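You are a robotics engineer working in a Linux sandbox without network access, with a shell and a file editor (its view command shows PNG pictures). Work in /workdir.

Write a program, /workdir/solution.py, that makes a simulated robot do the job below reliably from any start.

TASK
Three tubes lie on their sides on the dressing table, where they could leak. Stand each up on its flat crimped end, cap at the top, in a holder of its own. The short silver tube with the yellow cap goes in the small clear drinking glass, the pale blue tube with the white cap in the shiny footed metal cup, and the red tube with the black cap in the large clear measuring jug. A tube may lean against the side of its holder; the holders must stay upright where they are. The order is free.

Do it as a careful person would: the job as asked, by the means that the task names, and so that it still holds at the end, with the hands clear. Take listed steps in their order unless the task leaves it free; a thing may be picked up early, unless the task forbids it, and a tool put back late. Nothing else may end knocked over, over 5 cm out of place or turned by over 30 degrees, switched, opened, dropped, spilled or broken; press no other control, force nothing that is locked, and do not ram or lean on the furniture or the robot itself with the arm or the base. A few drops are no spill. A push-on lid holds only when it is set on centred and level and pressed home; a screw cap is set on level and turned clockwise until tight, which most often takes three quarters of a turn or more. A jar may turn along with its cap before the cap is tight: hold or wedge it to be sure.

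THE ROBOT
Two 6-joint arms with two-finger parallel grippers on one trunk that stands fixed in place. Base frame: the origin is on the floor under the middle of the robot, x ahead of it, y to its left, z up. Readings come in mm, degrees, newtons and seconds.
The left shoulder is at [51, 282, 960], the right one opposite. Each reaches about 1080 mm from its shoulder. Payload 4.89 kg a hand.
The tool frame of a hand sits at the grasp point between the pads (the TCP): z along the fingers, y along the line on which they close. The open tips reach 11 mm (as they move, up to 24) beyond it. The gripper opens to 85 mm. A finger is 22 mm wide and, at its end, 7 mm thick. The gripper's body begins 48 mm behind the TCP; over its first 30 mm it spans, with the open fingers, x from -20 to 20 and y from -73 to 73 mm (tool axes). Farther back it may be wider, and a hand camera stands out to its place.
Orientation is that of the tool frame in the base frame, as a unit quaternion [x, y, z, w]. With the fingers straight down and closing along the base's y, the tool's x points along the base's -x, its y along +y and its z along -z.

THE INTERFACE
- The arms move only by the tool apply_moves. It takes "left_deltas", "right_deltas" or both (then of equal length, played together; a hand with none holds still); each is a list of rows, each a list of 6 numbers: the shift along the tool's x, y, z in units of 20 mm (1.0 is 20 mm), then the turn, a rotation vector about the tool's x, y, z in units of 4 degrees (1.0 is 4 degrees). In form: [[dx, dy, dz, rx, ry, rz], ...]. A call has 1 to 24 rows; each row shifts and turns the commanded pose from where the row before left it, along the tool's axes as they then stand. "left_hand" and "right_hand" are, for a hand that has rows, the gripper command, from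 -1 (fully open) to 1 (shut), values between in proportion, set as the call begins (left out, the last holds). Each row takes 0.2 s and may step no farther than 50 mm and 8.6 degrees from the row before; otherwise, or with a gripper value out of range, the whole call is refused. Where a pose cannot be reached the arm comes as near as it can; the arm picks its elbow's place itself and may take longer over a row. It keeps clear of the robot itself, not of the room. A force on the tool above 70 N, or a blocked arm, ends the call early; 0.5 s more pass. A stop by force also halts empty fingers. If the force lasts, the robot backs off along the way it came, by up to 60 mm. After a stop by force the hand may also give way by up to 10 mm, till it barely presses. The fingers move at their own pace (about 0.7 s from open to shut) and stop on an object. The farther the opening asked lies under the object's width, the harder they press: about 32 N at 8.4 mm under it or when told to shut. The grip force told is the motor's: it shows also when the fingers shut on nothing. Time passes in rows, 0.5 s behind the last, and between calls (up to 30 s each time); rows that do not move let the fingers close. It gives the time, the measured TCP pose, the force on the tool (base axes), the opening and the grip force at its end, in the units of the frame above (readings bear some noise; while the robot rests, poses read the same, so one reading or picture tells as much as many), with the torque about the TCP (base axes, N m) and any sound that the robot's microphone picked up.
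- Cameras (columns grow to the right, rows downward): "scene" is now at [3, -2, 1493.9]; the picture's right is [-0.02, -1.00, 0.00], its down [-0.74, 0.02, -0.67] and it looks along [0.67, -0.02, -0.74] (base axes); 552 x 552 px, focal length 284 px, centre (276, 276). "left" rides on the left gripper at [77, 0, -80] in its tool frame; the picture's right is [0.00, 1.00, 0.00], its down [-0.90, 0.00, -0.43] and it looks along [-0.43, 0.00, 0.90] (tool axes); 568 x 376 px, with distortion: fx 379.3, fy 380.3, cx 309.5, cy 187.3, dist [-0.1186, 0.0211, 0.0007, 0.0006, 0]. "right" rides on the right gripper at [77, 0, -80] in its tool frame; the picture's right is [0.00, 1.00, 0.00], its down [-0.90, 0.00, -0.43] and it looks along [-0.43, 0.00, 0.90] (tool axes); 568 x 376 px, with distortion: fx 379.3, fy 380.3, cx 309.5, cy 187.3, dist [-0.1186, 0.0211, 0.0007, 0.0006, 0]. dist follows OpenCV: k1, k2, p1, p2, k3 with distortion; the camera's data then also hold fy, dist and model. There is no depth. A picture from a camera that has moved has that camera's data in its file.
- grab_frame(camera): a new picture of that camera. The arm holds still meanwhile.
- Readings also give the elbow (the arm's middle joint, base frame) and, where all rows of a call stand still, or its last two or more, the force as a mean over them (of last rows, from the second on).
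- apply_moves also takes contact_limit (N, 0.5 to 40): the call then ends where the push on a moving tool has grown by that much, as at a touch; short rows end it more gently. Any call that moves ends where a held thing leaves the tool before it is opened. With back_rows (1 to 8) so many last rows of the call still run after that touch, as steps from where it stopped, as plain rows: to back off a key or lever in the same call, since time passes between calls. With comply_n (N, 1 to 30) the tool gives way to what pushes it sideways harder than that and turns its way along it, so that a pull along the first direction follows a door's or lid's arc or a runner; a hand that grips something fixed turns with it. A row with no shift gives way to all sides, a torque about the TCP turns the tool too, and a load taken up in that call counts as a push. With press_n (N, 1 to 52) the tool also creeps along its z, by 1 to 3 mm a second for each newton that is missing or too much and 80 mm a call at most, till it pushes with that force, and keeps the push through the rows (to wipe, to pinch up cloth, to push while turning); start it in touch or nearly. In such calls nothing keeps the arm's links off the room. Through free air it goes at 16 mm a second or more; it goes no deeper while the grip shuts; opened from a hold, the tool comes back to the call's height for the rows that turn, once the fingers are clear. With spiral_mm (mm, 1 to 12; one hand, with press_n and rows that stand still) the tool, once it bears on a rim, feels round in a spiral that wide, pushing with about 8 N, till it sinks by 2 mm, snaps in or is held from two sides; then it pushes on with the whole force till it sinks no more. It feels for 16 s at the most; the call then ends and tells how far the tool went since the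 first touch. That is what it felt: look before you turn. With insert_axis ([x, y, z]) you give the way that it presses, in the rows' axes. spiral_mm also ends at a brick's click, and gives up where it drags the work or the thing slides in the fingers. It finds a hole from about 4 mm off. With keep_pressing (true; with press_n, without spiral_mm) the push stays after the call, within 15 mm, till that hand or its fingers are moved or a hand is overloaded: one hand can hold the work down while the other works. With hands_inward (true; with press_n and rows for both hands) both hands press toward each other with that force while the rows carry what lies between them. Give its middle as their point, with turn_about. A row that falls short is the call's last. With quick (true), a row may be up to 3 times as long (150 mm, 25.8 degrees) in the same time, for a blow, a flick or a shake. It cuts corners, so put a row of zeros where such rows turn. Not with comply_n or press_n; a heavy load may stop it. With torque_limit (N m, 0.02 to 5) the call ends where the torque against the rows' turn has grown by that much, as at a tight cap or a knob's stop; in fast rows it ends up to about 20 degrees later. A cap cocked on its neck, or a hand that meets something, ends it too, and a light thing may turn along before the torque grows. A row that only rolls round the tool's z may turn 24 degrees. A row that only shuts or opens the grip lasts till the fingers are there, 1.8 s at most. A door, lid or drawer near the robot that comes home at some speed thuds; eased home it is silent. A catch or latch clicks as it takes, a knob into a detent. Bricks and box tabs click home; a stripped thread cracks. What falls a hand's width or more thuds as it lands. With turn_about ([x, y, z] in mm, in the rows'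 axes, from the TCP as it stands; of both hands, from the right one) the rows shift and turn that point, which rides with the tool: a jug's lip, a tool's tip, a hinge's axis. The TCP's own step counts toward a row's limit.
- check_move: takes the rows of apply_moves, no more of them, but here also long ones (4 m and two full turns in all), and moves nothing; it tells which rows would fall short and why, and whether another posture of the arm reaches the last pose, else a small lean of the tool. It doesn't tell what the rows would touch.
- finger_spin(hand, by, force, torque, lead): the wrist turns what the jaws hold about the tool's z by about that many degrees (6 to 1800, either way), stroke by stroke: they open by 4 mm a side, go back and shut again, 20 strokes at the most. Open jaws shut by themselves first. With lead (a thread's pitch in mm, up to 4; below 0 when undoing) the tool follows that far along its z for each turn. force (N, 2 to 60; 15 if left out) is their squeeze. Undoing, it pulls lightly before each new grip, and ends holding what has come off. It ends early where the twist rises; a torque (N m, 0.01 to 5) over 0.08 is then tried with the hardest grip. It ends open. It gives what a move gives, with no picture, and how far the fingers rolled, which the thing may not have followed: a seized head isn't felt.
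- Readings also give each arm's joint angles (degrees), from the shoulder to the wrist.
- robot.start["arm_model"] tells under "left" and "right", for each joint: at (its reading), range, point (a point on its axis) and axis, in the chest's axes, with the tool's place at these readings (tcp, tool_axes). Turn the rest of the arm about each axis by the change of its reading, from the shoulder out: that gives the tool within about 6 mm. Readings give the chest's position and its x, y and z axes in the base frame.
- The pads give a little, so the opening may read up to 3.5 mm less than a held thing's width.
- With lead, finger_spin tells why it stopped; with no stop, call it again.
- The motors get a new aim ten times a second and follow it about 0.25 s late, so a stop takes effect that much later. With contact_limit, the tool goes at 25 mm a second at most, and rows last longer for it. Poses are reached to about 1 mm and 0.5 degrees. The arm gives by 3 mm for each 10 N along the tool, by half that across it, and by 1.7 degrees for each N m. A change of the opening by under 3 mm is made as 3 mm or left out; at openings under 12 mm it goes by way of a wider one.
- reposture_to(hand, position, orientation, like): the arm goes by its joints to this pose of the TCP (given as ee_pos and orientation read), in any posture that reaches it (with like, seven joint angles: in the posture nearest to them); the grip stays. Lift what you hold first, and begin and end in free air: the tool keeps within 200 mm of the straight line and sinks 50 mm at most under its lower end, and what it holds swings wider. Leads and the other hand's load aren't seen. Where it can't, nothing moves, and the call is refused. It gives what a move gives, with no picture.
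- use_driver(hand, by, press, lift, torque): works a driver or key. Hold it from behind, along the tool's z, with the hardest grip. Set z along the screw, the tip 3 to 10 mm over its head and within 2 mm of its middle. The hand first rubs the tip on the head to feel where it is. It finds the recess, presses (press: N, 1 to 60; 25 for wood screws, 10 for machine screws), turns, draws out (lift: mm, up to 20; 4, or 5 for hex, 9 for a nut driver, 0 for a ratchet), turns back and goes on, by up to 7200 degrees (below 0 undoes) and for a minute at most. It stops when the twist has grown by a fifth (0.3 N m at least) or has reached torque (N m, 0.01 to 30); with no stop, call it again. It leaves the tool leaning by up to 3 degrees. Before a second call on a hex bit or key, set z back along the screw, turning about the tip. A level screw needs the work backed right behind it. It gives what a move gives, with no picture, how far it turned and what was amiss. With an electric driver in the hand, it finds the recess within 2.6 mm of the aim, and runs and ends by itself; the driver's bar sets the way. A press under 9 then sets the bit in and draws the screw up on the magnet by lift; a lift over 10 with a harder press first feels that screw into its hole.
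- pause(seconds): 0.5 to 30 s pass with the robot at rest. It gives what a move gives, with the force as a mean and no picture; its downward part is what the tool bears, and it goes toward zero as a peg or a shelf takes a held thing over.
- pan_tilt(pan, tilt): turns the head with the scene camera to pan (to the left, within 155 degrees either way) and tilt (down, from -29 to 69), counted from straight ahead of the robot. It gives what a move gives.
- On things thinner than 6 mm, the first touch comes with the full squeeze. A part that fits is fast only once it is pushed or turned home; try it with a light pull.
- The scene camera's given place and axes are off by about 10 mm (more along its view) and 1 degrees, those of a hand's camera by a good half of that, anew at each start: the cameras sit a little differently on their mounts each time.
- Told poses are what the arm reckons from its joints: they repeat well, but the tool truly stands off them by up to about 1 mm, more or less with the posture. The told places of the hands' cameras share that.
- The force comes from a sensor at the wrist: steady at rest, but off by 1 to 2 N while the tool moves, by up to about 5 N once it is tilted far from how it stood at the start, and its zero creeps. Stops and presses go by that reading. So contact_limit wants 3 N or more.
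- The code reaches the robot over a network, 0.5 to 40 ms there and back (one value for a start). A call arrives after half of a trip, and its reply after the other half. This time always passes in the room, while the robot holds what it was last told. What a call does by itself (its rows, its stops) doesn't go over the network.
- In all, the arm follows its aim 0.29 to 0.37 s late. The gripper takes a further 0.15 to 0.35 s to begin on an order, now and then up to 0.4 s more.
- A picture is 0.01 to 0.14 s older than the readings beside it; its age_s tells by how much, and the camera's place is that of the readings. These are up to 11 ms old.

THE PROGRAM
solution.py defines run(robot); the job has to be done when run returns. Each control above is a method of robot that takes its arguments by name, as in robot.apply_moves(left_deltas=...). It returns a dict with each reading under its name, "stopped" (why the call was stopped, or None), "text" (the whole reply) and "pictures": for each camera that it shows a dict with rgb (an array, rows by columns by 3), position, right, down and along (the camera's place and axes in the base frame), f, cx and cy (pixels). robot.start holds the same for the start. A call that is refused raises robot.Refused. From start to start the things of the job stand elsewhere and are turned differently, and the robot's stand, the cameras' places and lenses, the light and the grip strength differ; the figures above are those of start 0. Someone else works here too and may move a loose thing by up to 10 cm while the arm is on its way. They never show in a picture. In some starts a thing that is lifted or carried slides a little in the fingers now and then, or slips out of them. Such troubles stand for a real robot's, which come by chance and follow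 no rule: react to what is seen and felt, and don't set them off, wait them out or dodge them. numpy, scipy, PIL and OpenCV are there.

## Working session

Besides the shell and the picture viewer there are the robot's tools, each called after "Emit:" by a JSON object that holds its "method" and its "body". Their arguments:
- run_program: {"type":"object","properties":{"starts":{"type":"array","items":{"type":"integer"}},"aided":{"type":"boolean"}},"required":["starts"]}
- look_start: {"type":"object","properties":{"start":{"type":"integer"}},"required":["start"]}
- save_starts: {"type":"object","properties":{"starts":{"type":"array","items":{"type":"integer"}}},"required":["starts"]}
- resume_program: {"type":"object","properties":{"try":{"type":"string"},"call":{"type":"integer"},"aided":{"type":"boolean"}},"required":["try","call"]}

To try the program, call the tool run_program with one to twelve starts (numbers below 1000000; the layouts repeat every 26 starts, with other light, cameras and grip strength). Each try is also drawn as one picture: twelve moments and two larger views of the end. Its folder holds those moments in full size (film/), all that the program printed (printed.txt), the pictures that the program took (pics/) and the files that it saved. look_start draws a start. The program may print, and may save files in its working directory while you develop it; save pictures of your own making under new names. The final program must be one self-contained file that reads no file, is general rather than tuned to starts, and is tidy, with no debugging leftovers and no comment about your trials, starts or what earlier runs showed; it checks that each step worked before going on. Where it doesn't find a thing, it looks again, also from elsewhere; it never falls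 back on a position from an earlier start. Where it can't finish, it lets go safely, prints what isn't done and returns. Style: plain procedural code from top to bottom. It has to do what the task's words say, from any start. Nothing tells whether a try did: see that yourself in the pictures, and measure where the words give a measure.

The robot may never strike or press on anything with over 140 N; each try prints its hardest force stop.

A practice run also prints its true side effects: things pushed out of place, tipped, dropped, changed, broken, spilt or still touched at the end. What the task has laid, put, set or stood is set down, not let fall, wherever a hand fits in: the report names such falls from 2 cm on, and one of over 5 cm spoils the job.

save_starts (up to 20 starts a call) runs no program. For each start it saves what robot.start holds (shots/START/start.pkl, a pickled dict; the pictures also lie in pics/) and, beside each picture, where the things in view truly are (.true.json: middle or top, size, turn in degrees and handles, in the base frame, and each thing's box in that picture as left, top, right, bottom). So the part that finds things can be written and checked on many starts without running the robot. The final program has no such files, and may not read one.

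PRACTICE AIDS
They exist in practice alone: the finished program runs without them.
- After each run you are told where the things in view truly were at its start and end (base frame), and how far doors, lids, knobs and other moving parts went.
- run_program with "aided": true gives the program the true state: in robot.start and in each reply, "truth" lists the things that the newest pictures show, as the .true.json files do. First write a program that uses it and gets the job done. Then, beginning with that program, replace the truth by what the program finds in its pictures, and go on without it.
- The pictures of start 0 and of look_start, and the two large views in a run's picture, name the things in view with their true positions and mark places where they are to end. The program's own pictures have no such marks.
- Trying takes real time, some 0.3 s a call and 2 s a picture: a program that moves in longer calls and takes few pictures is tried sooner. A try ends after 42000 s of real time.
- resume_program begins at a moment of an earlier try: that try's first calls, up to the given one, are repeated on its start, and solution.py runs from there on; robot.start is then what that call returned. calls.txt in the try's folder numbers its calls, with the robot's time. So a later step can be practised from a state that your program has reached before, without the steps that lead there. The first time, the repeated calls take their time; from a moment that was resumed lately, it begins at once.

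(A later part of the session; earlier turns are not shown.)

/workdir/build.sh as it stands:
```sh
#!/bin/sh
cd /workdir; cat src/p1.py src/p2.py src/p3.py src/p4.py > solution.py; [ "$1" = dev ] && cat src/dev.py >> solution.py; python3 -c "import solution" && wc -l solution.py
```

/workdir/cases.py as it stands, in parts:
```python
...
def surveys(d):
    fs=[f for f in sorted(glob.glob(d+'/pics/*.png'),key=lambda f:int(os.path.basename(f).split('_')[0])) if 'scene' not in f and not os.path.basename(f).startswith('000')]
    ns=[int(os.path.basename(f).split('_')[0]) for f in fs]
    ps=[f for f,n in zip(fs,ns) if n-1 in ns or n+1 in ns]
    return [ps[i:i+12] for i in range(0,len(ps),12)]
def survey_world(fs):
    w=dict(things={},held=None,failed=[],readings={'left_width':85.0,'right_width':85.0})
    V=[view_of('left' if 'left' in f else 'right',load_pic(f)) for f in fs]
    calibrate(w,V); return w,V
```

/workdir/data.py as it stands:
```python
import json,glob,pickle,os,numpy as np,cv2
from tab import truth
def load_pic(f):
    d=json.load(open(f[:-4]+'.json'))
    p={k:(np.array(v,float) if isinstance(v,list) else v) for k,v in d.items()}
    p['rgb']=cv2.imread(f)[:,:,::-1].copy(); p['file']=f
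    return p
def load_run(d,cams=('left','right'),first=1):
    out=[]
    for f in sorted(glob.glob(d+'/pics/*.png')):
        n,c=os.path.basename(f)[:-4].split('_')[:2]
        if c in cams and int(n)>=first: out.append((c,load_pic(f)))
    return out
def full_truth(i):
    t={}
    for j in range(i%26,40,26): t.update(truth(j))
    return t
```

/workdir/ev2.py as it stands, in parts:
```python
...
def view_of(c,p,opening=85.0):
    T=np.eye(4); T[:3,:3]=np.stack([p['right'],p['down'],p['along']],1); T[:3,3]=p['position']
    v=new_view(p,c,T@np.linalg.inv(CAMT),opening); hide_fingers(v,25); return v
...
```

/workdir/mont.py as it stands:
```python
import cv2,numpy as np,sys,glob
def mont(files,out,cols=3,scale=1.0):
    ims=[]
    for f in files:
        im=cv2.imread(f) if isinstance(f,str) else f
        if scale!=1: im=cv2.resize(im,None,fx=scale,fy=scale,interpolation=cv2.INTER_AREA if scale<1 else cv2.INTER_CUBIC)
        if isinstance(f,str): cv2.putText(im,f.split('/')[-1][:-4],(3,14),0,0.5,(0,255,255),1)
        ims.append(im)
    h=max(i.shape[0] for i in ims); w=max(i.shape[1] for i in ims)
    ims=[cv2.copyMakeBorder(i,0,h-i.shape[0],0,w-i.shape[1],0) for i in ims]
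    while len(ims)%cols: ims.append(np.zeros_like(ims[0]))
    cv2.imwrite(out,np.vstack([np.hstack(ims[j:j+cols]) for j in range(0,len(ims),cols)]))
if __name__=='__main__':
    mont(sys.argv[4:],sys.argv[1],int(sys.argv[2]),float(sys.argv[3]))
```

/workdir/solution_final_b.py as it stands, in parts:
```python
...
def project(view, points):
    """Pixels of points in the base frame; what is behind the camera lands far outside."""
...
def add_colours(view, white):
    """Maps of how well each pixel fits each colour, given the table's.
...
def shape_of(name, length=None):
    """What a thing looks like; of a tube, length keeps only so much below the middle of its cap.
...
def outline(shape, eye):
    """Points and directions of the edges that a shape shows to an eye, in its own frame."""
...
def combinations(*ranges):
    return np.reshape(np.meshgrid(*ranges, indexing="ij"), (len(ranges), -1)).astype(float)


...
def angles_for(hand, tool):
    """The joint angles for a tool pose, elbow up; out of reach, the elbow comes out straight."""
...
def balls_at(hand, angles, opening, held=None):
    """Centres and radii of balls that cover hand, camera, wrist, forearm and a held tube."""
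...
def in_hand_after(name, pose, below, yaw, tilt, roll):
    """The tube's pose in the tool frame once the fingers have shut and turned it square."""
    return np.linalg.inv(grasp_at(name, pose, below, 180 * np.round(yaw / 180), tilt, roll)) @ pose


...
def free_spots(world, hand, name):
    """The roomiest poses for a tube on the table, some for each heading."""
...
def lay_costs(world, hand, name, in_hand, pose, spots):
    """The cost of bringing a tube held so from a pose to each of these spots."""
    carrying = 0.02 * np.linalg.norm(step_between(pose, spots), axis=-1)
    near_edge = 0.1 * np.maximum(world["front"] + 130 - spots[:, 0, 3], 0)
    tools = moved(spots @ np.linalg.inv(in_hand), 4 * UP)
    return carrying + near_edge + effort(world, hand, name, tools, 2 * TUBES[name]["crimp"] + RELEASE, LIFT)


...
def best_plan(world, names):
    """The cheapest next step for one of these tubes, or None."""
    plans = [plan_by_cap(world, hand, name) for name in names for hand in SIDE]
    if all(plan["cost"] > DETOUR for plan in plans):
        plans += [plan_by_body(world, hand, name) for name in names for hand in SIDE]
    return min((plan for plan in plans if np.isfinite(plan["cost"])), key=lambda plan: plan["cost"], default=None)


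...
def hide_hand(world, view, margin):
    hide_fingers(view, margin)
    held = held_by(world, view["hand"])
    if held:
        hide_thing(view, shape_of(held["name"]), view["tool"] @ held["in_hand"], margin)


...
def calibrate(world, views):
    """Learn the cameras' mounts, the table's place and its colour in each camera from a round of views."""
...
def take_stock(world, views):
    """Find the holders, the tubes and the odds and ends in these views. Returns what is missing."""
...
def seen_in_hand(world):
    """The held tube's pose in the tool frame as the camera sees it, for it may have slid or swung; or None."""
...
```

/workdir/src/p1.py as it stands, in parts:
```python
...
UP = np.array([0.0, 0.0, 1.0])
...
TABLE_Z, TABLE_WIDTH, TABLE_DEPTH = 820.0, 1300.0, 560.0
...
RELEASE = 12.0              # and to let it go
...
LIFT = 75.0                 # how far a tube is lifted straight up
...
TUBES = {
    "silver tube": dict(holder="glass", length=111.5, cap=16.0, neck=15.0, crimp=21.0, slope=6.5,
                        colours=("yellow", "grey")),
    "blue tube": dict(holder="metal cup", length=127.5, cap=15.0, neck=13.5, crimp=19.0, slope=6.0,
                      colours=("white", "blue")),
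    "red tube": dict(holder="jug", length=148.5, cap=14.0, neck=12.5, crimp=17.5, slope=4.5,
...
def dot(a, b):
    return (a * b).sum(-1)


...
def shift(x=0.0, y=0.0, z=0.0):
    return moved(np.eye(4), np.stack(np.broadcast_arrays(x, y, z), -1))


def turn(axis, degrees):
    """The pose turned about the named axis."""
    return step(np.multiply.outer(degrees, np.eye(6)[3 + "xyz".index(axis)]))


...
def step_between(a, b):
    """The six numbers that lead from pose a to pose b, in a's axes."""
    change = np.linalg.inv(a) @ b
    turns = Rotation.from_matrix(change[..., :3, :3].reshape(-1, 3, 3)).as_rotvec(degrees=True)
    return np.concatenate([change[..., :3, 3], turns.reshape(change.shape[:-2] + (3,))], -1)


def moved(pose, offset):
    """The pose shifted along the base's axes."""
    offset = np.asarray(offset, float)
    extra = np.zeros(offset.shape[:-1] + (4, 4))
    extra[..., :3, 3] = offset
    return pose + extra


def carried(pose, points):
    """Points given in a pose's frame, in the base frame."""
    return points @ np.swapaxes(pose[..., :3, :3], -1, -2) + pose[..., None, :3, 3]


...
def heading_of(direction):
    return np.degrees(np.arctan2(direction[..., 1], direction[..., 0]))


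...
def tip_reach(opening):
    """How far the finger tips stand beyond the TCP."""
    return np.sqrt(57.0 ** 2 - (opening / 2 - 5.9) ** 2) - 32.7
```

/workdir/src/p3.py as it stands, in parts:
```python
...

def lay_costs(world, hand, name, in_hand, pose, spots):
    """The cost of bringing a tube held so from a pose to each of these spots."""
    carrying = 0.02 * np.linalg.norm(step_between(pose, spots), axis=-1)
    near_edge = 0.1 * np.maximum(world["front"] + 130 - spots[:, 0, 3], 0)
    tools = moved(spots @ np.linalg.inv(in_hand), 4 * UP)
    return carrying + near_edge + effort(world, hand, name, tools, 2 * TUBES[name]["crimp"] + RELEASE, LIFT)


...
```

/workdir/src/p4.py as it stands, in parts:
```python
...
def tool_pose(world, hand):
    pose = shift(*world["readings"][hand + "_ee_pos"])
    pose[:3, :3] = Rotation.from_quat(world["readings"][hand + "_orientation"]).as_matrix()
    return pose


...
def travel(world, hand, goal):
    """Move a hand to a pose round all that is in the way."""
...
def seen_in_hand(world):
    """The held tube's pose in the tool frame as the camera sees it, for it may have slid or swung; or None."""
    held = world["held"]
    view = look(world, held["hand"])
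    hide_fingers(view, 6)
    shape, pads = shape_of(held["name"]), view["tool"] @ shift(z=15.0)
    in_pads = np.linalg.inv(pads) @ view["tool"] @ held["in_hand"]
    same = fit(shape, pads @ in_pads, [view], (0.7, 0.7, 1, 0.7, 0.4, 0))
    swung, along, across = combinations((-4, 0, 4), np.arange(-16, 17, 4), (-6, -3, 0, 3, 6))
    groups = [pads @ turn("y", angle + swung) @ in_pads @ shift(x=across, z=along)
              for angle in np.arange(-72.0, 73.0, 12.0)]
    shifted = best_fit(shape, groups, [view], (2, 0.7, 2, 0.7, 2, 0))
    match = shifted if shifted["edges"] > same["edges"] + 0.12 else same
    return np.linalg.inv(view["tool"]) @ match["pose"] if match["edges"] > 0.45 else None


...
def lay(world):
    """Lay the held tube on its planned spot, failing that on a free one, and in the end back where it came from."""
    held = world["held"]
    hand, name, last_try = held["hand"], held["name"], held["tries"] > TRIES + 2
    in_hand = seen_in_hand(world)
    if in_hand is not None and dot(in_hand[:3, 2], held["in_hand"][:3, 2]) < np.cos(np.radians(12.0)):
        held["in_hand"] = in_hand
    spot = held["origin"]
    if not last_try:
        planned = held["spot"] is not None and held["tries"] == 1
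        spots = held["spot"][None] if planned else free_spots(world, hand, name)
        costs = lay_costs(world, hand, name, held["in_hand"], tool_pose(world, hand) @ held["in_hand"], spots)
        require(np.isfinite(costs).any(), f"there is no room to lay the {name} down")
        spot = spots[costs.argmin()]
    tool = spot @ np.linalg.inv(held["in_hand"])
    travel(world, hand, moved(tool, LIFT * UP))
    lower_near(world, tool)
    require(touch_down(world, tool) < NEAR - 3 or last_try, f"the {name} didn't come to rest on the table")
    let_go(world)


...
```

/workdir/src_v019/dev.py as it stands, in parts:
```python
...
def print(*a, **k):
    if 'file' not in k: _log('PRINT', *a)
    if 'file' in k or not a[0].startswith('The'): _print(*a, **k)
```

Emit:
{"method": "run_program", "body": {"starts": [550370,202467,151149,941453,446230,912464,802855,351874,386996]}}

```text
start 550370: the program ran to its end; ended at 744 s after 371 calls; force stops 0; side effects: none; picture: runs/024_start550370/film.png
truly, at the start (base frame, mm): foot cream tube middle [685.0, 154.0, 830.0], turned 64.0 degrees; rinse cup top [778.0, -172.0, 826.0], turned -105.0 degrees; hand cream tube middle [900.0, 312.0, 829.0], turned 156.0 degrees; tumbler top [763.0, 319.0, 834.0], turned 172.0 degrees; hair gloss tube middle [794.0, -240.0, 829.0], turned -59.0 degrees; jug top [750.0, -542.0, 824.0], turned -178.0 degrees; foot cream cap middle [636.0, 177.0, 837.0], turned 64.0 degrees; rinsing glass middle [778.0, -172.0, 868.0], turned -105.0 degrees; toothbrush tumbler middle [763.0, 319.0, 871.0], turned 172.0 degrees; hair gloss cap middle [857.0, -203.0, 835.0], turned -59.0 degrees
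truly, at the end (base frame, mm): foot cream tube middle [789.0, -170.0, 882.0], turned -79.0 degrees; rinse cup top [778.0, -172.0, 826.0], turned -105.0 degrees; hand cream tube middle [764.0, 332.0, 899.0], turned 168.0 degrees; tumbler top [763.0, 319.0, 834.0], turned 172.0 degrees; hair gloss tube middle [776.0, -533.0, 898.0], turned 111.0 degrees; jug top [750.0, -542.0, 824.0], turned -178.0 degrees; hand cream cap middle [766.0, 339.0, 961.0], turned 168.0 degrees
truly, parts that move: towel warmer door turns from 0 (shut) to 80 (open) degrees: -0 at the start, -0 to -0 on the way, -0 at the end; towel warmer switch turns from -10 (shut) to 10 (open) degrees: -10 at the start, -10 to -10 on the way, -10 at the end; cleaner start button slides from 0 (shut) to 3 (open) mm: -0 at the start, -0 to -0 on the way, -0 at the end; top left table drawer slides from 0 (shut) to 380 (open) mm: 0 at the start, 0 to 0 on the way, 0 at the end; ultrasonic cleaner lid turns from 0 (shut) to 100 (open) degrees: -0 at the start, -0 to -0 on the way, -0 at the end; top right table drawer slides from 0 (shut) to 380 (open) mm: 0 at the start, 0 to 0 on the way, 0 at the end
Looking again: there is no room to lay the red tube down.
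Looking again: there is no room to lay the red tube down.
Looking again: there is no room to lay the red tube down.
Looking again: there is no room to lay the red tube down.
Looking again: there is no room to lay the red tube down.
The silver tube stands in the glass.
The blue tube stands in the metal cup.
The red tube stands in the jug.

start 202467: the program ran to its end; ended at 415 s after 196 calls; force stops 0; side effects: none; picture: runs/024_start202467/film.png
truly, at the start (base frame, mm): foot cream tube middle [868.0, 176.0, 830.0], turned -19.0 degrees; rinse cup top [809.0, 17.0, 826.0], turned 26.0 degrees; hand cream tube middle [756.0, 224.0, 829.0], turned 130.0 degrees; tumbler top [743.0, 496.0, 834.0], turned -146.0 degrees; hair gloss tube middle [797.0, -308.0, 829.0], turned -165.0 degrees; jug top [756.0, -471.0, 824.0], turned -96.0 degrees; hand cream cap middle [708.0, 184.0, 836.0], turned 130.0 degrees; rinsing glass middle [809.0, 17.0, 868.0], turned 26.0 degrees; toothbrush tumbler middle [743.0, 496.0, 871.0], turned -146.0 degrees; hair gloss cap middle [817.0, -379.0, 834.0], turned -165.0 degrees; foot cream cap middle [886.0, 227.0, 837.0], turned -19.0 degrees; measuring jug middle [754.0, -486.0, 892.0], turned -96.0 degrees; sponge middle [990.0, -210.0, 836.0]; electric toothbrush middle [1050.0, -120.0, 935.0], turned 0.0 degrees; makeup brush middle [980.0, -370.0, 836.0], turned 90.0 degrees
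truly, at the end (base frame, mm): foot cream tube middle [813.0, 28.0, 882.0], turned -18.0 degrees; rinse cup top [809.0, 17.0, 826.0], turned 26.0 degrees; hand cream tube middle [756.0, 495.0, 899.0], turned -91.0 degrees; tumbler top [743.0, 496.0, 834.0], turned -146.0 degrees; hair gloss tube middle [775.0, -489.0, 898.0], turned -132.0 degrees; jug top [756.0, -471.0, 824.0], turned -96.0 degrees; night light middle [582.0, 779.0, 1218.0], turned -90.0 degrees; hand cream cap middle [764.0, 495.0, 961.0], turned -91.0 degrees; hair gloss cap middle [787.0, -501.0, 970.0], turned -132.0 degrees
truly, parts that move: towel warmer door turns from 0 (shut) to 80 (open) degrees: -0 at the start, -0 to -0 on the way, -0 at the end; top left table drawer slides from 0 (shut) to 380 (open) mm: 0 at the start, 0 to 0 on the way, 0 at the end; towel warmer switch turns from -10 (shut) to 10 (open) degrees: -10 at the start, -10 to -10 on the way, -10 at the end; cleaner start button slides from 0 (shut) to 3 (open) mm: -0 at the start, -0 to -0 on the way, -0 at the end; ultrasonic cleaner lid turns from 0 (shut) to 100 (open) degrees: -0 at the start, -0 to -0 on the way, -0 at the end; top right table drawer slides from 0 (shut) to 380 (open) mm: 0 at the start, 0 to 0 on the way, 0 at the end
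The silver tube stands in the glass.
The blue tube stands in the metal cup.
The red tube stands in the jug.

start 151149: the program ran to its end; ended at 502 s after 231 calls; force stops 0; side effects: none; picture: runs/024_start151149/film.png
truly, at the start (base frame, mm): foot cream tube middle [768.0, -8.0, 830.0], turned 75.0 degrees; rinse cup top [666.0, -89.0, 826.0], turned -70.0 degrees; hand cream tube middle [754.0, 92.0, 829.0], turned -97.0 degrees; tumbler top [751.0, 439.0, 834.0], turned -54.0 degrees; hair gloss tube middle [634.0, -371.0, 829.0], turned 168.0 degrees; jug top [700.0, -550.0, 824.0], turned 130.0 degrees; hair gloss cap middle [618.0, -443.0, 834.0], turned 168.0 degrees; rinsing glass middle [666.0, -89.0, 868.0], turned -70.0 degrees; measuring jug middle [691.0, -539.0, 892.0], turned 130.0 degrees; foot cream cap middle [716.0, 7.0, 837.0], turned 75.0 degrees; sponge middle [940.0, -260.0, 836.0]; hand cream cap middle [817.0, 84.0, 836.0], turned -97.0 degrees; makeup brush middle [930.0, -420.0, 836.0], turned 90.0 degrees; toothbrush tumbler middle [751.0, 439.0, 871.0], turned -54.0 degrees; electric toothbrush middle [1000.0, -170.0, 935.0], turned 0.0 degrees; foundation bottle middle [1000.0, -355.0, 855.0], turned -70.0 degrees
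truly, at the end (base frame, mm): foot cream tube middle [662.0, -78.0, 882.0], turned 18.0 degrees; rinse cup top [666.0, -89.0, 826.0], turned -70.0 degrees; hand cream tube middle [749.0, 451.0, 898.0], turned 12.0 degrees; tumbler top [751.0, 439.0, 834.0], turned -54.0 degrees; hair gloss tube middle [724.0, -556.0, 898.0], turned -111.0 degrees; jug top [700.0, -550.0, 824.0], turned 130.0 degrees; hand cream cap middle [747.0, 462.0, 960.0], turned 12.0 degrees; hair gloss cap middle [741.0, -564.0, 969.0], turned -111.0 degrees; measuring jug middle [691.0, -539.0, 892.0], turned 130.0 degrees
truly, parts that move: towel warmer door turns from 0 (shut) to 80 (open) degrees: -0 at the start, -0 to -0 on the way, -0 at the end; towel warmer switch turns from -10 (shut) to 10 (open) degrees: -10 at the start, -10 to -10 on the way, -10 at the end; cleaner start button slides from 0 (shut) to 3 (open) mm: -0 at the start, -0 to -0 on the way, -0 at the end; ultrasonic cleaner lid turns from 0 (shut) to 100 (open) degrees: -0 at the start, -0 to -0 on the way, -0 at the end; top left table drawer slides from 0 (shut) to 380 (open) mm: 0 at the start, 0 to 0 on the way, 0 at the end; top right table drawer slides from 0 (shut) to 380 (open) mm: 0 at the start, 0 to 0 on the way, 0 at the end; middle right table drawer slides from 0 (shut) to 380 (open) mm: 0 at the start, 0 to 0 on the way, 0 at the end
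The silver tube stands in the glass.
The blue tube stands in the metal cup.
The red tube stands in the jug.

start 941453: the program ran to its end; ended at 404 s after 194 calls; force stops 0; side effects: none; picture: runs/024_start941453/film.png
truly, at the start (base frame, mm): foot cream tube middle [830.0, 157.0, 830.0], turned -1.0 degrees; rinse cup top [789.0, -46.0, 826.0], turned -143.0 degrees; hand cream tube middle [836.0, 264.0, 829.0], turned 97.0 degrees; tumbler top [685.0, 304.0, 834.0], turned 167.0 degrees; hair gloss tube middle [685.0, -152.0, 829.0], turned 20.0 degrees; jug top [751.0, -514.0, 824.0], turned -93.0 degrees; toothbrush tumbler middle [685.0, 304.0, 871.0], turned 167.0 degrees; hand cream cap middle [774.0, 256.0, 836.0], turned 97.0 degrees; hair gloss cap middle [659.0, -83.0, 835.0], turned 20.0 degrees; foot cream cap middle [831.0, 211.0, 837.0], turned -1.0 degrees; rinsing glass middle [789.0, -46.0, 868.0], turned -143.0 degrees; measuring jug middle [750.0, -529.0, 892.0], turned -93.0 degrees
truly, at the end (base frame, mm): foot cream tube middle [799.0, -39.0, 882.0], turned -57.0 degrees; rinse cup top [789.0, -46.0, 826.0], turned -143.0 degrees; hand cream tube middle [685.0, 317.0, 899.0], turned 0.0 degrees; tumbler top [685.0, 304.0, 834.0], turned 167.0 degrees; hair gloss tube middle [764.0, -536.0, 898.0], turned -150.0 degrees; jug top [751.0, -514.0, 824.0], turned -93.0 degrees; hand cream cap middle [685.0, 326.0, 961.0], turned 0.0 degrees; hair gloss cap middle [774.0, -551.0, 970.0], turned -150.0 degrees
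truly, parts that move: towel warmer door turns from 0 (shut) to 80 (open) degrees: -0 at the start, -0 to -0 on the way, -0 at the end; top right table drawer slides from 0 (shut) to 380 (open) mm: 0 at the start, 0 to 0 on the way, 0 at the end; towel warmer switch turns from -10 (shut) to 10 (open) degrees: -10 at the start, -10 to -10 on the way, -10 at the end; top left table drawer slides from 0 (shut) to 380 (open) mm: 0 at the start, 0 to 0 on the way, 0 at the end; cleaner start button slides from 0 (shut) to 3 (open) mm: -0 at the start, -0 to -0 on the way, -0 at the end
The silver tube stands in the glass.
The blue tube stands in the metal cup.
The red tube stands in the jug.

start 446230: the program ran to its end; ended at 499 s after 232 calls; force stops 0; side effects: none; picture: runs/024_start446230/film.png
truly, at the start (base frame, mm): foot cream tube middle [967.0, 173.0, 830.0], turned 107.0 degrees; rinse cup top [737.0, 15.0, 826.0], turned 25.0 degrees; hand cream tube middle [730.0, 264.0, 829.0], turned 161.0 degrees; tumbler top [794.0, 405.0, 834.0], turned -84.0 degrees; hair gloss tube middle [817.0, -178.0, 829.0], turned -121.0 degrees; jug top [767.0, -334.0, 824.0], turned -131.0 degrees; rinsing glass middle [737.0, 15.0, 868.0], turned 25.0 degrees; measuring jug middle [757.0, -345.0, 892.0], turned -131.0 degrees; hand cream cap middle [709.0, 205.0, 836.0], turned 161.0 degrees; toothbrush tumbler middle [794.0, 405.0, 871.0], turned -84.0 degrees; hair gloss cap middle [880.0, -216.0, 834.0], turned -121.0 degrees
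truly, at the end (base frame, mm): foot cream tube middle [746.0, 22.0, 882.0], turned 125.0 degrees; rinse cup top [737.0, 15.0, 826.0], turned 25.0 degrees; hand cream tube middle [806.0, 403.0, 898.0], turned -104.0 degrees; tumbler top [794.0, 405.0, 834.0], turned -84.0 degrees; hair gloss tube middle [774.0, -307.0, 898.0], turned -20.0 degrees; jug top [767.0, -334.0, 824.0], turned -131.0 degrees; hair gloss cap middle [782.0, -291.0, 970.0], turned -20.0 degrees
truly, parts that move: towel warmer door turns from 0 (shut) to 80 (open) degrees: -0 at the start, -0 to -0 on the way, -0 at the end; top left table drawer slides from 0 (shut) to 380 (open) mm: 0 at the start, 0 to 0 on the way, 0 at the end; towel warmer switch turns from -10 (shut) to 10 (open) degrees: -10 at the start, -10 to -10 on the way, -10 at the end; hair dryer switch slides from 0 (shut) to 12 (open) mm: -0 at the start, -0 to -0 on the way, -0 at the end; top right table drawer slides from 0 (shut) to 380 (open) mm: 0 at the start, 0 to 0 on the way, 0 at the end; cleaner start button slides from 0 (shut) to 3 (open) mm: -0 at the start, -0 to -0 on the way, -0 at the end; ultrasonic cleaner lid turns from 0 (shut) to 100 (open) degrees: -0 at the start, -0 to -0 on the way, -0 at the end
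The silver tube stands in the glass.
The blue tube stands in the metal cup.
The red tube stands in the jug.

start 912464: the program ran to its end; ended at 580 s after 269 calls; force stops 0; side effects: none; picture: runs/024_start912464/film.png
truly, at the start (base frame, mm): foot cream tube middle [811.0, 113.0, 830.0], turned 95.0 degrees; rinse cup top [816.0, -58.0, 826.0], turned 55.0 degrees; hand cream tube middle [914.0, 277.0, 829.0], turned -95.0 degrees; tumbler top [796.0, 389.0, 834.0], turned 67.0 degrees; hair gloss tube middle [765.0, -280.0, 829.0], turned -177.0 degrees; jug top [788.0, -418.0, 824.0], turned 73.0 degrees; measuring jug middle [793.0, -404.0, 892.0], turned 73.0 degrees; hair gloss cap middle [769.0, -353.0, 835.0], turned -177.0 degrees; rinsing glass middle [816.0, -58.0, 868.0], turned 55.0 degrees; makeup brush middle [1030.0, -370.0, 836.0], turned 90.0 degrees; foot cream cap middle [756.0, 107.0, 837.0], turned 95.0 degrees; sponge middle [1040.0, -210.0, 836.0]; toothbrush tumbler middle [796.0, 389.0, 871.0], turned 67.0 degrees; top right table drawer middle [910.0, -400.0, 692.0], slid to 0.0 (shut 0.0, open 380.0)
truly, at the end (base frame, mm): foot cream tube middle [814.0, -47.0, 882.0], turned 7.0 degrees; rinse cup top [816.0, -58.0, 826.0], turned 55.0 degrees; hand cream tube middle [807.0, 381.0, 899.0], turned -118.0 degrees; tumbler top [796.0, 389.0, 834.0], turned 67.0 degrees; hair gloss tube middle [789.0, -447.0, 898.0], turned -177.0 degrees; jug top [788.0, -418.0, 824.0], turned 73.0 degrees; night light middle [632.0, 779.0, 1218.0], turned -90.0 degrees; hair gloss cap middle [788.0, -465.0, 970.0], turned -177.0 degrees
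truly, parts that move: top right table drawer slides from 0 (shut) to 380 (open) mm: 0 at the start, 0 to 0 on the way, 0 at the end; top left table drawer slides from 0 (shut) to 380 (open) mm: 0 at the start, 0 to 0 on the way, 0 at the end; cleaner start button slides from 0 (shut) to 3 (open) mm: -0 at the start, -0 to -0 on the way, -0 at the end; towel warmer switch turns from -10 (shut) to 10 (open) degrees: -10 at the start, -10 to -10 on the way, -10 at the end; towel warmer door turns from 0 (shut) to 80 (open) degrees: -0 at the start, -0 to -0 on the way, -0 at the end
Looking again: the silver tube slipped out of the fingers.
The silver tube stands in the glass.
The blue tube stands in the metal cup.
The red tube stands in the jug.

start 802855: the program ran to its end; ended at 413 s after 195 calls; force stops 0; side effects: none; picture: runs/024_start802855/film.png
truly, at the start (base frame, mm): foot cream tube middle [777.0, 206.0, 830.0], turned 22.0 degrees; rinse cup top [828.0, -145.0, 826.0], turned -4.0 degrees; hand cream tube middle [707.0, 361.0, 829.0], turned 44.0 degrees; tumbler top [653.0, 205.0, 834.0], turned 82.0 degrees; hair gloss tube middle [704.0, 91.0, 829.0], turned -169.0 degrees; jug top [714.0, -356.0, 824.0], turned 41.0 degrees; hand cream cap middle [664.0, 406.0, 836.0], turned 44.0 degrees; toothbrush tumbler middle [653.0, 205.0, 871.0], turned 82.0 degrees; foot cream cap middle [755.0, 256.0, 837.0], turned 22.0 degrees; hair gloss cap middle [689.0, 164.0, 835.0], turned -169.0 degrees; measuring jug middle [725.0, -346.0, 892.0], turned 41.0 degrees; rinsing glass middle [828.0, -145.0, 868.0], turned -4.0 degrees
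truly, at the end (base frame, mm): foot cream tube middle [838.0, -151.0, 882.0], turned -123.0 degrees; rinse cup top [828.0, -145.0, 826.0], turned -4.0 degrees; hand cream tube middle [662.0, 213.0, 898.0], turned -59.0 degrees; tumbler top [654.0, 206.0, 834.0], turned 82.0 degrees; hair gloss tube middle [699.0, -377.0, 897.0], turned -31.0 degrees; jug top [714.0, -356.0, 824.0], turned 41.0 degrees; hair gloss cap middle [687.0, -394.0, 968.0], turned -31.0 degrees; hand cream cap middle [673.0, 220.0, 960.0], turned -59.0 degrees; measuring jug middle [725.0, -346.0, 892.0], turned 41.0 degrees
truly, parts that move: towel warmer door turns from 0 (shut) to 80 (open) degrees: -0 at the start, -0 to -0 on the way, -0 at the end; top left table drawer slides from 0 (shut) to 380 (open) mm: 0 at the start, 0 to 0 on the way, 0 at the end; middle left table drawer slides from 0 (shut) to 380 (open) mm: -0 at the start, -0 to -0 on the way, -0 at the end; towel warmer switch turns from -10 (shut) to 10 (open) degrees: -10 at the start, -10 to -10 on the way, -10 at the end; cleaner start button slides from 0 (shut) to 3 (open) mm: -0 at the start, -0 to -0 on the way, -0 at the end; top right table drawer slides from 0 (shut) to 380 (open) mm: 0 at the start, 0 to 0 on the way, 0 at the end
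The silver tube stands in the glass.
The blue tube stands in the metal cup.
The red tube stands in the jug.

start 351874: the program ran to its end; ended at 609 s after 273 calls; force stops 0; side effects: none; picture: runs/024_start351874/film.png
truly, at the start (base frame, mm): foot cream tube middle [899.0, 20.0, 830.0], turned -42.0 degrees; rinse cup top [876.0, -170.0, 826.0], turned 101.0 degrees; hand cream tube middle [768.0, 234.0, 829.0], turned -7.0 degrees; tumbler top [796.0, 374.0, 834.0], turned 85.0 degrees; hair gloss tube middle [835.0, -200.0, 829.0], turned -135.0 degrees; jug top [806.0, -501.0, 824.0], turned 8.0 degrees; measuring jug middle [820.0, -499.0, 892.0], turned 8.0 degrees; hair gloss cap middle [888.0, -251.0, 835.0], turned -135.0 degrees; hand cream cap middle [777.0, 296.0, 836.0], turned -7.0 degrees; rinsing glass middle [876.0, -170.0, 868.0], turned 101.0 degrees; toothbrush tumbler middle [796.0, 374.0, 871.0], turned 85.0 degrees
truly, at the end (base frame, mm): foot cream tube middle [884.0, -175.0, 882.0], turned -133.0 degrees; rinse cup top [876.0, -170.0, 826.0], turned 101.0 degrees; hand cream tube middle [792.0, 386.0, 899.0], turned 12.0 degrees; tumbler top [796.0, 374.0, 834.0], turned 85.0 degrees; hair gloss tube middle [825.0, -489.0, 897.0], turned -60.0 degrees; jug top [806.0, -501.0, 824.0], turned 8.0 degrees; night light middle [632.0, 729.0, 1218.0], turned -90.0 degrees; hand cream cap middle [790.0, 395.0, 961.0], turned 12.0 degrees
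truly, parts that move: top left table drawer slides from 0 (shut) to 380 (open) mm: 0 at the start, 0 to 0 on the way, 0 at the end; cleaner start button slides from 0 (shut) to 3 (open) mm: -0 at the start, -0 to -0 on the way, -0 at the end; towel warmer switch turns from -10 (shut) to 10 (open) degrees: -10 at the start, -10 to -10 on the way, -10 at the end; towel warmer door turns from 0 (shut) to 80 (open) degrees: -0 at the start, -0 to -0 on the way, -0 at the end; top right table drawer slides from 0 (shut) to 380 (open) mm: 0 at the start, 0 to 0 on the way, 0 at the end; ultrasonic cleaner lid turns from 0 (shut) to 100 (open) degrees: -0 at the start, -0 to -0 on the way, -0 at the end
The silver tube stands in the glass.
The blue tube stands in the metal cup.
The red tube stands in the jug.

start 386996: the program ran to its end; ended at 809 s after 378 calls; force stops 0; side effects: none; picture: runs/024_start386996/film.png
truly, at the start (base frame, mm): foot cream tube middle [938.0, 251.0, 830.0], turned -45.0 degrees; rinse cup top [954.0, -102.0, 826.0], turned -21.0 degrees; hand cream tube middle [771.0, 372.0, 829.0], turned -51.0 degrees; hair gloss tube middle [793.0, -130.0, 829.0], turned 113.0 degrees; jug top [826.0, -417.0, 824.0], turned 75.0 degrees; hand cream cap middle [819.0, 412.0, 836.0], turned -51.0 degrees
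truly, at the end (base frame, mm): foot cream tube middle [965.0, -104.0, 882.0], turned -102.0 degrees; rinse cup top [954.0, -102.0, 826.0], turned -21.0 degrees; hand cream tube middle [957.0, 539.0, 899.0], turned -49.0 degrees; tumbler top [947.0, 529.0, 834.0], turned 39.0 degrees; hair gloss tube middle [846.0, -408.0, 897.0], turned 119.0 degrees; jug top [826.0, -417.0, 824.0], turned 76.0 degrees; night light middle [632.0, 779.0, 1218.0], turned -90.0 degrees
truly, parts that move: top left table drawer slides from 0 (shut) to 380 (open) mm: 0 at the start, 0 to 0 on the way, 0 at the end; towel warmer door turns from 0 (shut) to 80 (open) degrees: -0 at the start, -0 to -0 on the way, -0 at the end; towel warmer switch turns from -10 (shut) to 10 (open) degrees: -10 at the start, -10 to -10 on the way, -10 at the end; middle left table drawer slides from 0 (shut) to 380 (open) mm: -0 at the start, -0 to -0 on the way, -0 at the end; cleaner start button slides from 0 (shut) to 3 (open) mm: -0 at the start, -0 to -0 on the way, -0 at the end; top right table drawer slides from 0 (shut) to 380 (open) mm: 0 at the start, 0 to 0 on the way, 0 at the end; ultrasonic cleaner lid turns from 0 (shut) to 100 (open) degrees: -0 at the start, -0 to -0 on the way, -0 at the end
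Looking again: the red tube slipped out of the fingers.
Looking again: the silver tube slipped out of the fingers.
Looking again: the silver tube slipped out of the fingers.
The silver tube stands in the glass.
The blue tube stands in the metal cup.
The red tube stands in the jug.
```

View /workdir/runs/024_start550370/film.png

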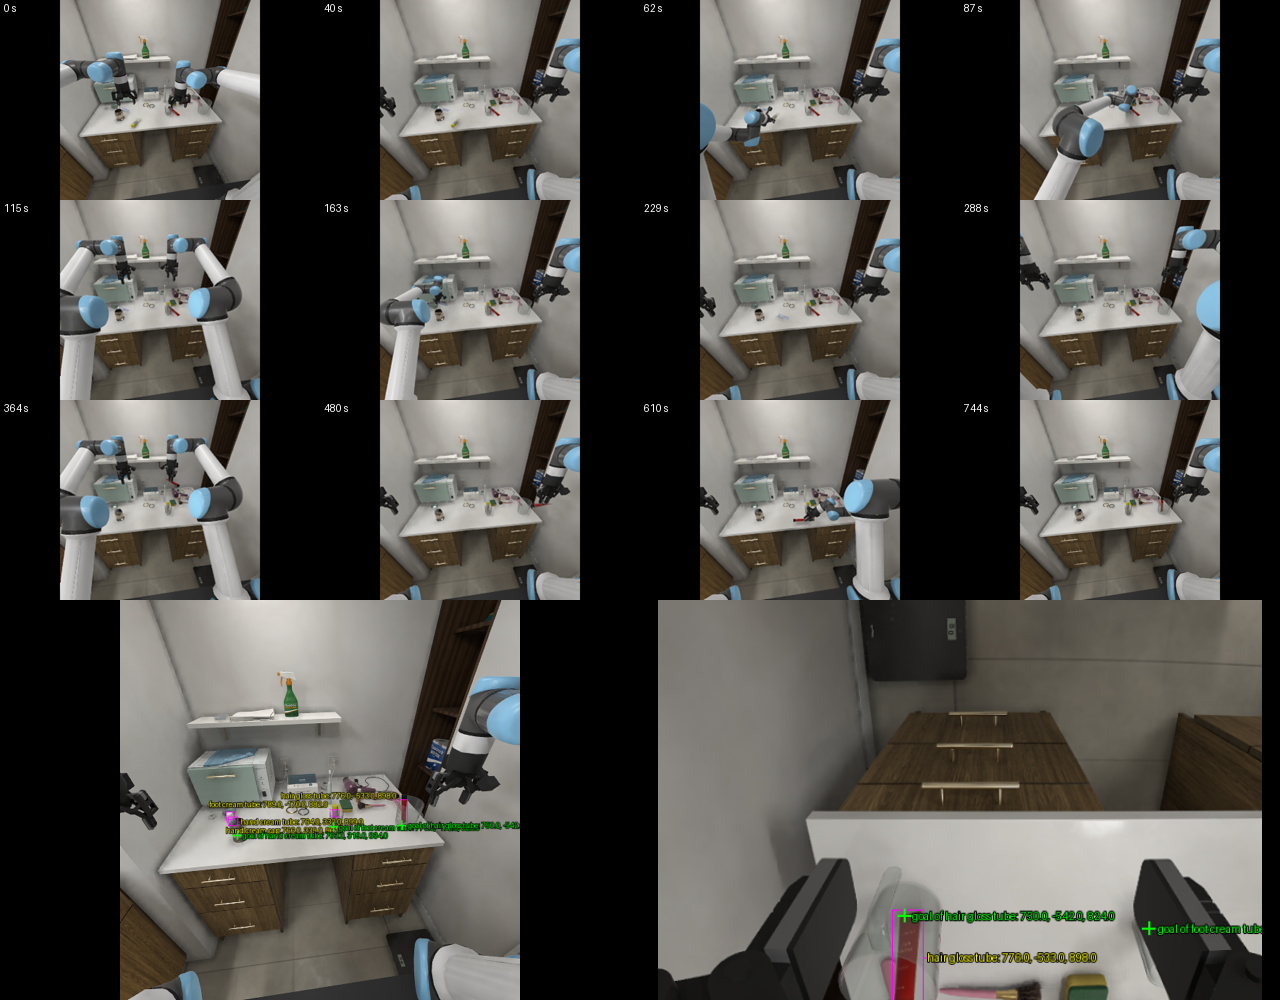

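```bash
cd /workdir && python3 - <<'EOF'
from cases import *
d='runs/024_start550370'
fs=[f for f in sorted(glob.glob(d+'/pics/*.png'),key=lambda f:int(os.path.basename(f).split('_')[0])) if 'scene' not in f and not os.path.basename(f).startswith('000')]
ns=[int(os.path.basename(f).split('_')[0]) for f in fs]
print([os.path.basename(f) for f,n in zip(fs,ns) if n-1 not in ns and n+1 not in ns])
print([os.path.basename(s[0]) for s in surveys(d)])
EOF
head -5 runs/024_start550370/calls.txt | cut -c1-200
```

```text
['028_left.png', '031_left.png', '039_left.png', '043_left.png', '045_left.png', '051_left.png', '086_left.png', '089_left.png', '096_left.png', '132_left.png', '134_left.png', '141_left.png', '143_left.png', '146_left.png', '150_left.png', '182_right.png', '184_right.png', '191_right.png', '213_right.png', '234_right.png', '255_right.png', '276_right.png', '297_right.png', '332_right.png', '334_right.png', '340_right.png', '372_right.png', '374_right.png', '381_right.png', '383_right.png', '385_right.png', '390_right.png']
['002_left.png', '062_left.png', '109_left.png', '159_left.png', '194_left.png', '216_left.png', '237_left.png', '258_left.png', '279_left.png', '310_left.png', '350_left.png', '398_left.png']
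1 2.3 s apply_moves
2 2.3 s grab_frame
3 2.3 s grab_frame
4 4.6 s apply_moves
5 4.6 s grab_frame
```

```bash
cd /workdir && cat > e9.py <<'EOF'
from cases import *
from mont import mont
d='runs/024_start550370'; S=surveys(d)
w,V=survey_world(S[3]); print(take_stock(w,V)); 
print({n:(p[:3,3].round(),round(float(heading_of(p[:3,2])))) for n,p in w['things'].items()})
p=best_plan(w,['red tube']); print(p['hand'],p['grip'],p['cost'],p['spot'][:3,3].round(),heading_of(p['spot'][:3,2]))
origin=w['things'].pop('red tube'); ih=in_hand_after('red tube',origin,*p['grip'])
w['held']=dict(hand='right',name='red tube',in_hand=ih,origin=origin,spot=p['spot'],tries=1); w['readings']['right_width']=28.0
import ev2
ims=[]
for n in (191,213,234,297):
    v=view_of('right',load_pic(d+'/pics/%d_right.png'%n),28.0); v['pose']=v['told']@w['mounts']['right']; add_colours(v,w['white']['right'])
    ev2.look=lambda world,hand: v
    r=seen_in_hand(w); print(n,None if r is None else step_between(ih,r).round(), None if r is None else np.degrees(np.arccos(dot(r[:3,2],ih[:3,2]))))
    im=np.ascontiguousarray(v['rgb'][:,:,::-1])
    for pose,col in ((ih,(255,0,0)),(r,(0,255,0))):
        if pose is None: continue
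        P=v['tool']@pose; pts,_=outline(shape_of('red tube'),(np.linalg.inv(P)@v['pose'])[:3,3])
        for u in project(v,carried(P,pts)): cv2.circle(im,(int(u[0]),int(u[1])),1,col,-1)
    ims.append(im)
    for nm,h in (('planned',ih),('seen',r)):
        if h is None: continue
        sp=free_spots(w,'right','red tube')
        c=lay_costs(w,'right','red tube',h,v['tool']@h,sp); c1=lay_costs(w,'right','red tube',h,v['tool']@h,p['spot'][None])
        print('  ',nm,len(sp),np.isfinite(c).sum(),c.min(),c1)
mont(ims,'v/m.png',2)
EOF
python3 e9.py
```

```text
[]
{'metal cup': (array([764., 320., 820.]), 0), 'glass': (array([ 777., -171.,  820.]), 0), 'jug': (array([ 752., -542.,  820.]), 0), 'silver tube': (array([ 799., -167.,  937.]), 13), 'blue tube': (array([766., 339., 962.]), 70), 'red tube': (array([ 856., -202.,  835.]), 31)}
right [90.  8. 30.  0.] 157.4221550309876 [ 700. -298.  835.] 150.0
191 [ 22.  -4. -20.   2.  16.  -0.] 15.712975816458238
   planned 144 63 2.951555851557846 [26.80967064]
   seen 144 49 3.1275424604902917 [inf]
213 None None
   planned 144 63 11.357137113948227 [30.46130825]
234 None None
   planned 144 63 11.336073921031318 [30.43984979]
297 None None
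   planned 144 63 11.36231268327196 [30.47642534]
```

View /workdir/v/m.png

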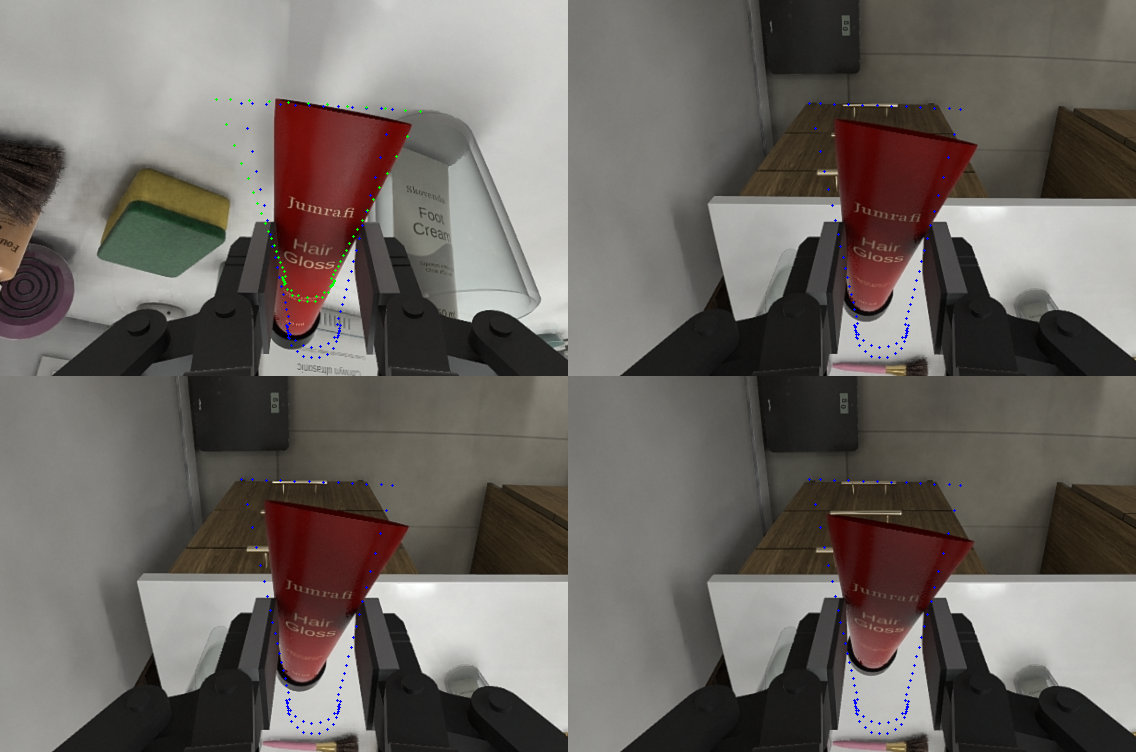

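```bash
cd /workdir && cat > e10.py <<'EOF'
from cases import *
from mont import mont
import ev2
d='runs/024_start550370'; S=surveys(d)
w,V=survey_world(S[3]); take_stock(w,V); low0=w['low'].copy()
p=best_plan(w,['red tube'])
origin=w['things'].pop('red tube'); ih=in_hand_after('red tube',origin,*p['grip'])
w['held']=dict(hand='right',name='red tube',in_hand=ih,origin=origin,spot=p['spot'],tries=1); w['readings']['right_width']=28.0
def vw(n):
    v=view_of('right',load_pic(d+'/pics/%d_right.png'%n),28.0); v['pose']=v['told']@w['mounts']['right']; add_colours(v,w['white']['right']); return v
v=vw(191); ev2.look=lambda world,hand: v
w['held']['in_hand']=seen_in_hand(w)
ims=[np.clip(low0*3,0,255)]
for k,n in ((4,213),(5,234)):
    V=[]
    for f in S[k]:
        c='left' if 'left' in f else 'right'; u=view_of(c,load_pic(f),28.0 if c=='right' else 85.0); hide_hand(w,u,25); V.append(u)
    calibrate(w,V); print(take_stock(w,V),w['front'],w['middle'])
    v=vw(n); r=seen_in_hand(w); print(n,None if r is None else step_between(ih,r).round())
    sp=free_spots(w,'right','red tube'); print(len(sp))
    for h in (ih,w['held']['in_hand'],r):
        if h is not None: print(np.isfinite(lay_costs(w,'right','red tube',h,v['tool']@h,sp)).sum())
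    ims.append(np.clip(w['low']*3,0,255))
mont([cv2.resize(cv2.cvtColor(i[::-1,::-1].astype(np.uint8),cv2.COLOR_GRAY2BGR),None,fx=1.5,fy=1.5) for i in ims],'v/m.png',3)
EOF
python3 e10.py; grep -n "" runs/024_start550370/calls.txt | sed -n '170,182p;283,292p' | cut -c1-150
```

```text
[] 600.0 -20.0
213 [ 19.  -5. -20.   3.  16.  -0.]
144
63
51
0
[] 600.0 -20.0
234 [ 21.  -7. -19.   4.  15.  -0.]
144
64
50
51
170:170 360.2 s apply_moves
171:171 360.2 s grab_frame
172:172 360.2 s grab_frame
173:173 363.5 s apply_moves
174:174 363.5 s grab_frame
175:175 363.6 s grab_frame
176:176 366.7 s apply_moves
177:177 366.7 s grab_frame
178:178 366.7 s grab_frame
179:179 370.2 s apply_moves
180:180 382.1 s grab_frame
181:181 384.4 s apply_moves
182:182 384.4 s grab_frame
283:283 554.6 s grab_frame
284:284 554.6 s grab_frame
285:285 557.9 s apply_moves
286:286 557.9 s grab_frame
287:287 558.0 s grab_frame
288:288 561.5 s apply_moves
289:289 579.4 s apply_moves
290:290 584.9 s apply_moves
291:291 585.9 s apply_moves
292:292 585.9 s grab_frame
```

```bash
cd /workdir && rm -rf src_v024 && cp -r src src_v024 && python3 - <<'EOF'
p=open('src/p4.py').read()
old='''    swung, along, across = combinations((-4, 0, 4), np.arange(-16, 17, 4), (-6, -3, 0, 3, 6))
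    groups = [pads @ turn("y", angle + swung) @ in_pads @ shift(x=across, z=along)
              for angle in np.arange(-72.0, 73.0, 12.0)]
'''
new='''    swung, skew, along, across = combinations((-4, 0, 4), (-6, 0, 6), np.arange(-16, 17, 4), (-6, -3, 0, 3, 6))
    gripped = np.linalg.inv(in_pads)[2, 3]
    slid = in_pads @ shift(z=gripped) @ turn("x", skew) @ shift(x=across, z=along - gripped)
    groups = [pads @ turn("y", angle + swung) @ slid for angle in np.arange(-72.0, 73.0, 12.0)]
'''
assert old in p; p=p.replace(old,new)
old='''        planned = held["spot"] is not None and held["tries"] == 1
        spots = held["spot"][None] if planned else free_spots(world, hand, name)
        costs = lay_costs(world, hand, name, held["in_hand"], tool_pose(world, hand) @ held["in_hand"], spots)
'''
new='''        spots = free_spots(world, hand, name)
        costs = lay_costs(world, hand, name, held["in_hand"], tool_pose(world, hand) @ held["in_hand"], spots)
        if held["spot"] is not None and held["tries"] == 1:
            costs += 3 * np.linalg.norm(step_between(held["spot"], spots), axis=-1)
'''
assert old in p; p=p.replace(old,new)
old='''    tool = spot @ np.linalg.inv(held["in_hand"])
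    travel(world, hand, moved(tool, LIFT * UP))
'''
new='''    tool = laying_at(name, held["in_hand"], spot)
    travel(world, hand, moved(tool, LIFT * UP))
'''
assert old in p; p=p.replace(old,new)
p=p.replace('''"""Lay the held tube on its planned spot, failing that on a free one, and in the end back where it came from."""''',
'''"""Lay the held tube on or near its planned spot, failing that on any free one, and in the end where it was."""''')
open('src/p4.py','w').write(p)

p=open('src/p3.py').read()
old='''def lay_costs(world'''
new='''def laying_at(name, in_hand, spots):
    """The tool poses that lay a tube held so on these spots, raised where the finger tips would be in the table."""
    tools, tube = spots @ np.linalg.inv(in_hand), TUBES[name]
    tips = combinations((-11, 11), np.multiply((-1, 1), tube["crimp"] + RELEASE), tip_reach(2 * tube["cap"])).T
    return moved(tools, np.maximum(TABLE_Z - carried(tools, tips)[..., 2].min(-1), 0)[..., None] * UP)


def lay_costs(world'''
p=p.replace(old,new)
old='''    tools = moved(spots @ np.linalg.inv(in_hand), 4 * UP)
'''
new='''    tools = moved(laying_at(name, in_hand, spots), 4 * UP)
'''
assert old in p; p=p.replace(old,new)
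open('src/p3.py','w').write(p)
EOF
python3 e9.py
```

```text
[]
{'metal cup': (array([764., 320., 820.]), 0), 'glass': (array([ 777., -171.,  820.]), 0), 'jug': (array([ 752., -542.,  820.]), 0), 'silver tube': (array([ 799., -167.,  937.]), 13), 'blue tube': (array([766., 339., 962.]), 70), 'red tube': (array([ 856., -202.,  835.]), 31)}
right [90.  8. 30.  0.] 157.4221550309876 [ 700. -298.  835.] 150.0
191 [  5. -13.   4.   8.  -0.  -0.] 7.51853035329541
   planned 144 63 2.951555851557846 [26.80967064]
   seen 144 62 2.8579060652419166 [inf]
213 [ 20. -12.   5.   7.   8.  -0.] 10.560573702632436
   planned 144 63 11.357137113948227 [30.46130825]
   seen 144 51 11.356271384592535 [inf]
234 [ 23. -11.   4.   7.  10.  -0.] 11.788056627785318
   planned 144 63 11.336073921031318 [30.43984979]
   seen 144 49 11.323846283220202 [inf]
297 [ 29. -11.  -9.   8.  18.  -0.] 19.302453710987063
   planned 144 63 11.36231268327196 [30.47642534]
   seen 144 0 inf [inf]
```

```bash
cd /workdir && cat >> e9.py <<'EOF'
t=moved(laying_at('red tube',r,sp[:1]),4*UP); print((t[0,2,3]-(sp[0]@np.linalg.inv(r))[2,3]).round(1), t[0].round(2))
c,rad=balls_at('right',angles_for('right',t[0]),2*17.5+RELEASE); h=c[:,2]-rad-TABLE_Z
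for i in np.argsort(h-np.where(rad>20,12,0))[:4]: print(i,rad[i],h[i].round(1))
EOF
python3 e9.py | tail -8
```

```text
4.0 [[-6.7000e-01 -1.1000e-01  7.4000e-01  7.5460e+02]
 [-1.3000e-01  9.9000e-01  3.0000e-02  1.8067e+02]
 [-7.3000e-01 -8.0000e-02 -6.7000e-01  8.5190e+02]
 [ 0.0000e+00  0.0000e+00  0.0000e+00  1.0000e+00]]
31 32.0 7.1
0 0.0 7.1
1 7.0 9.1
7 0.0 11.5
```

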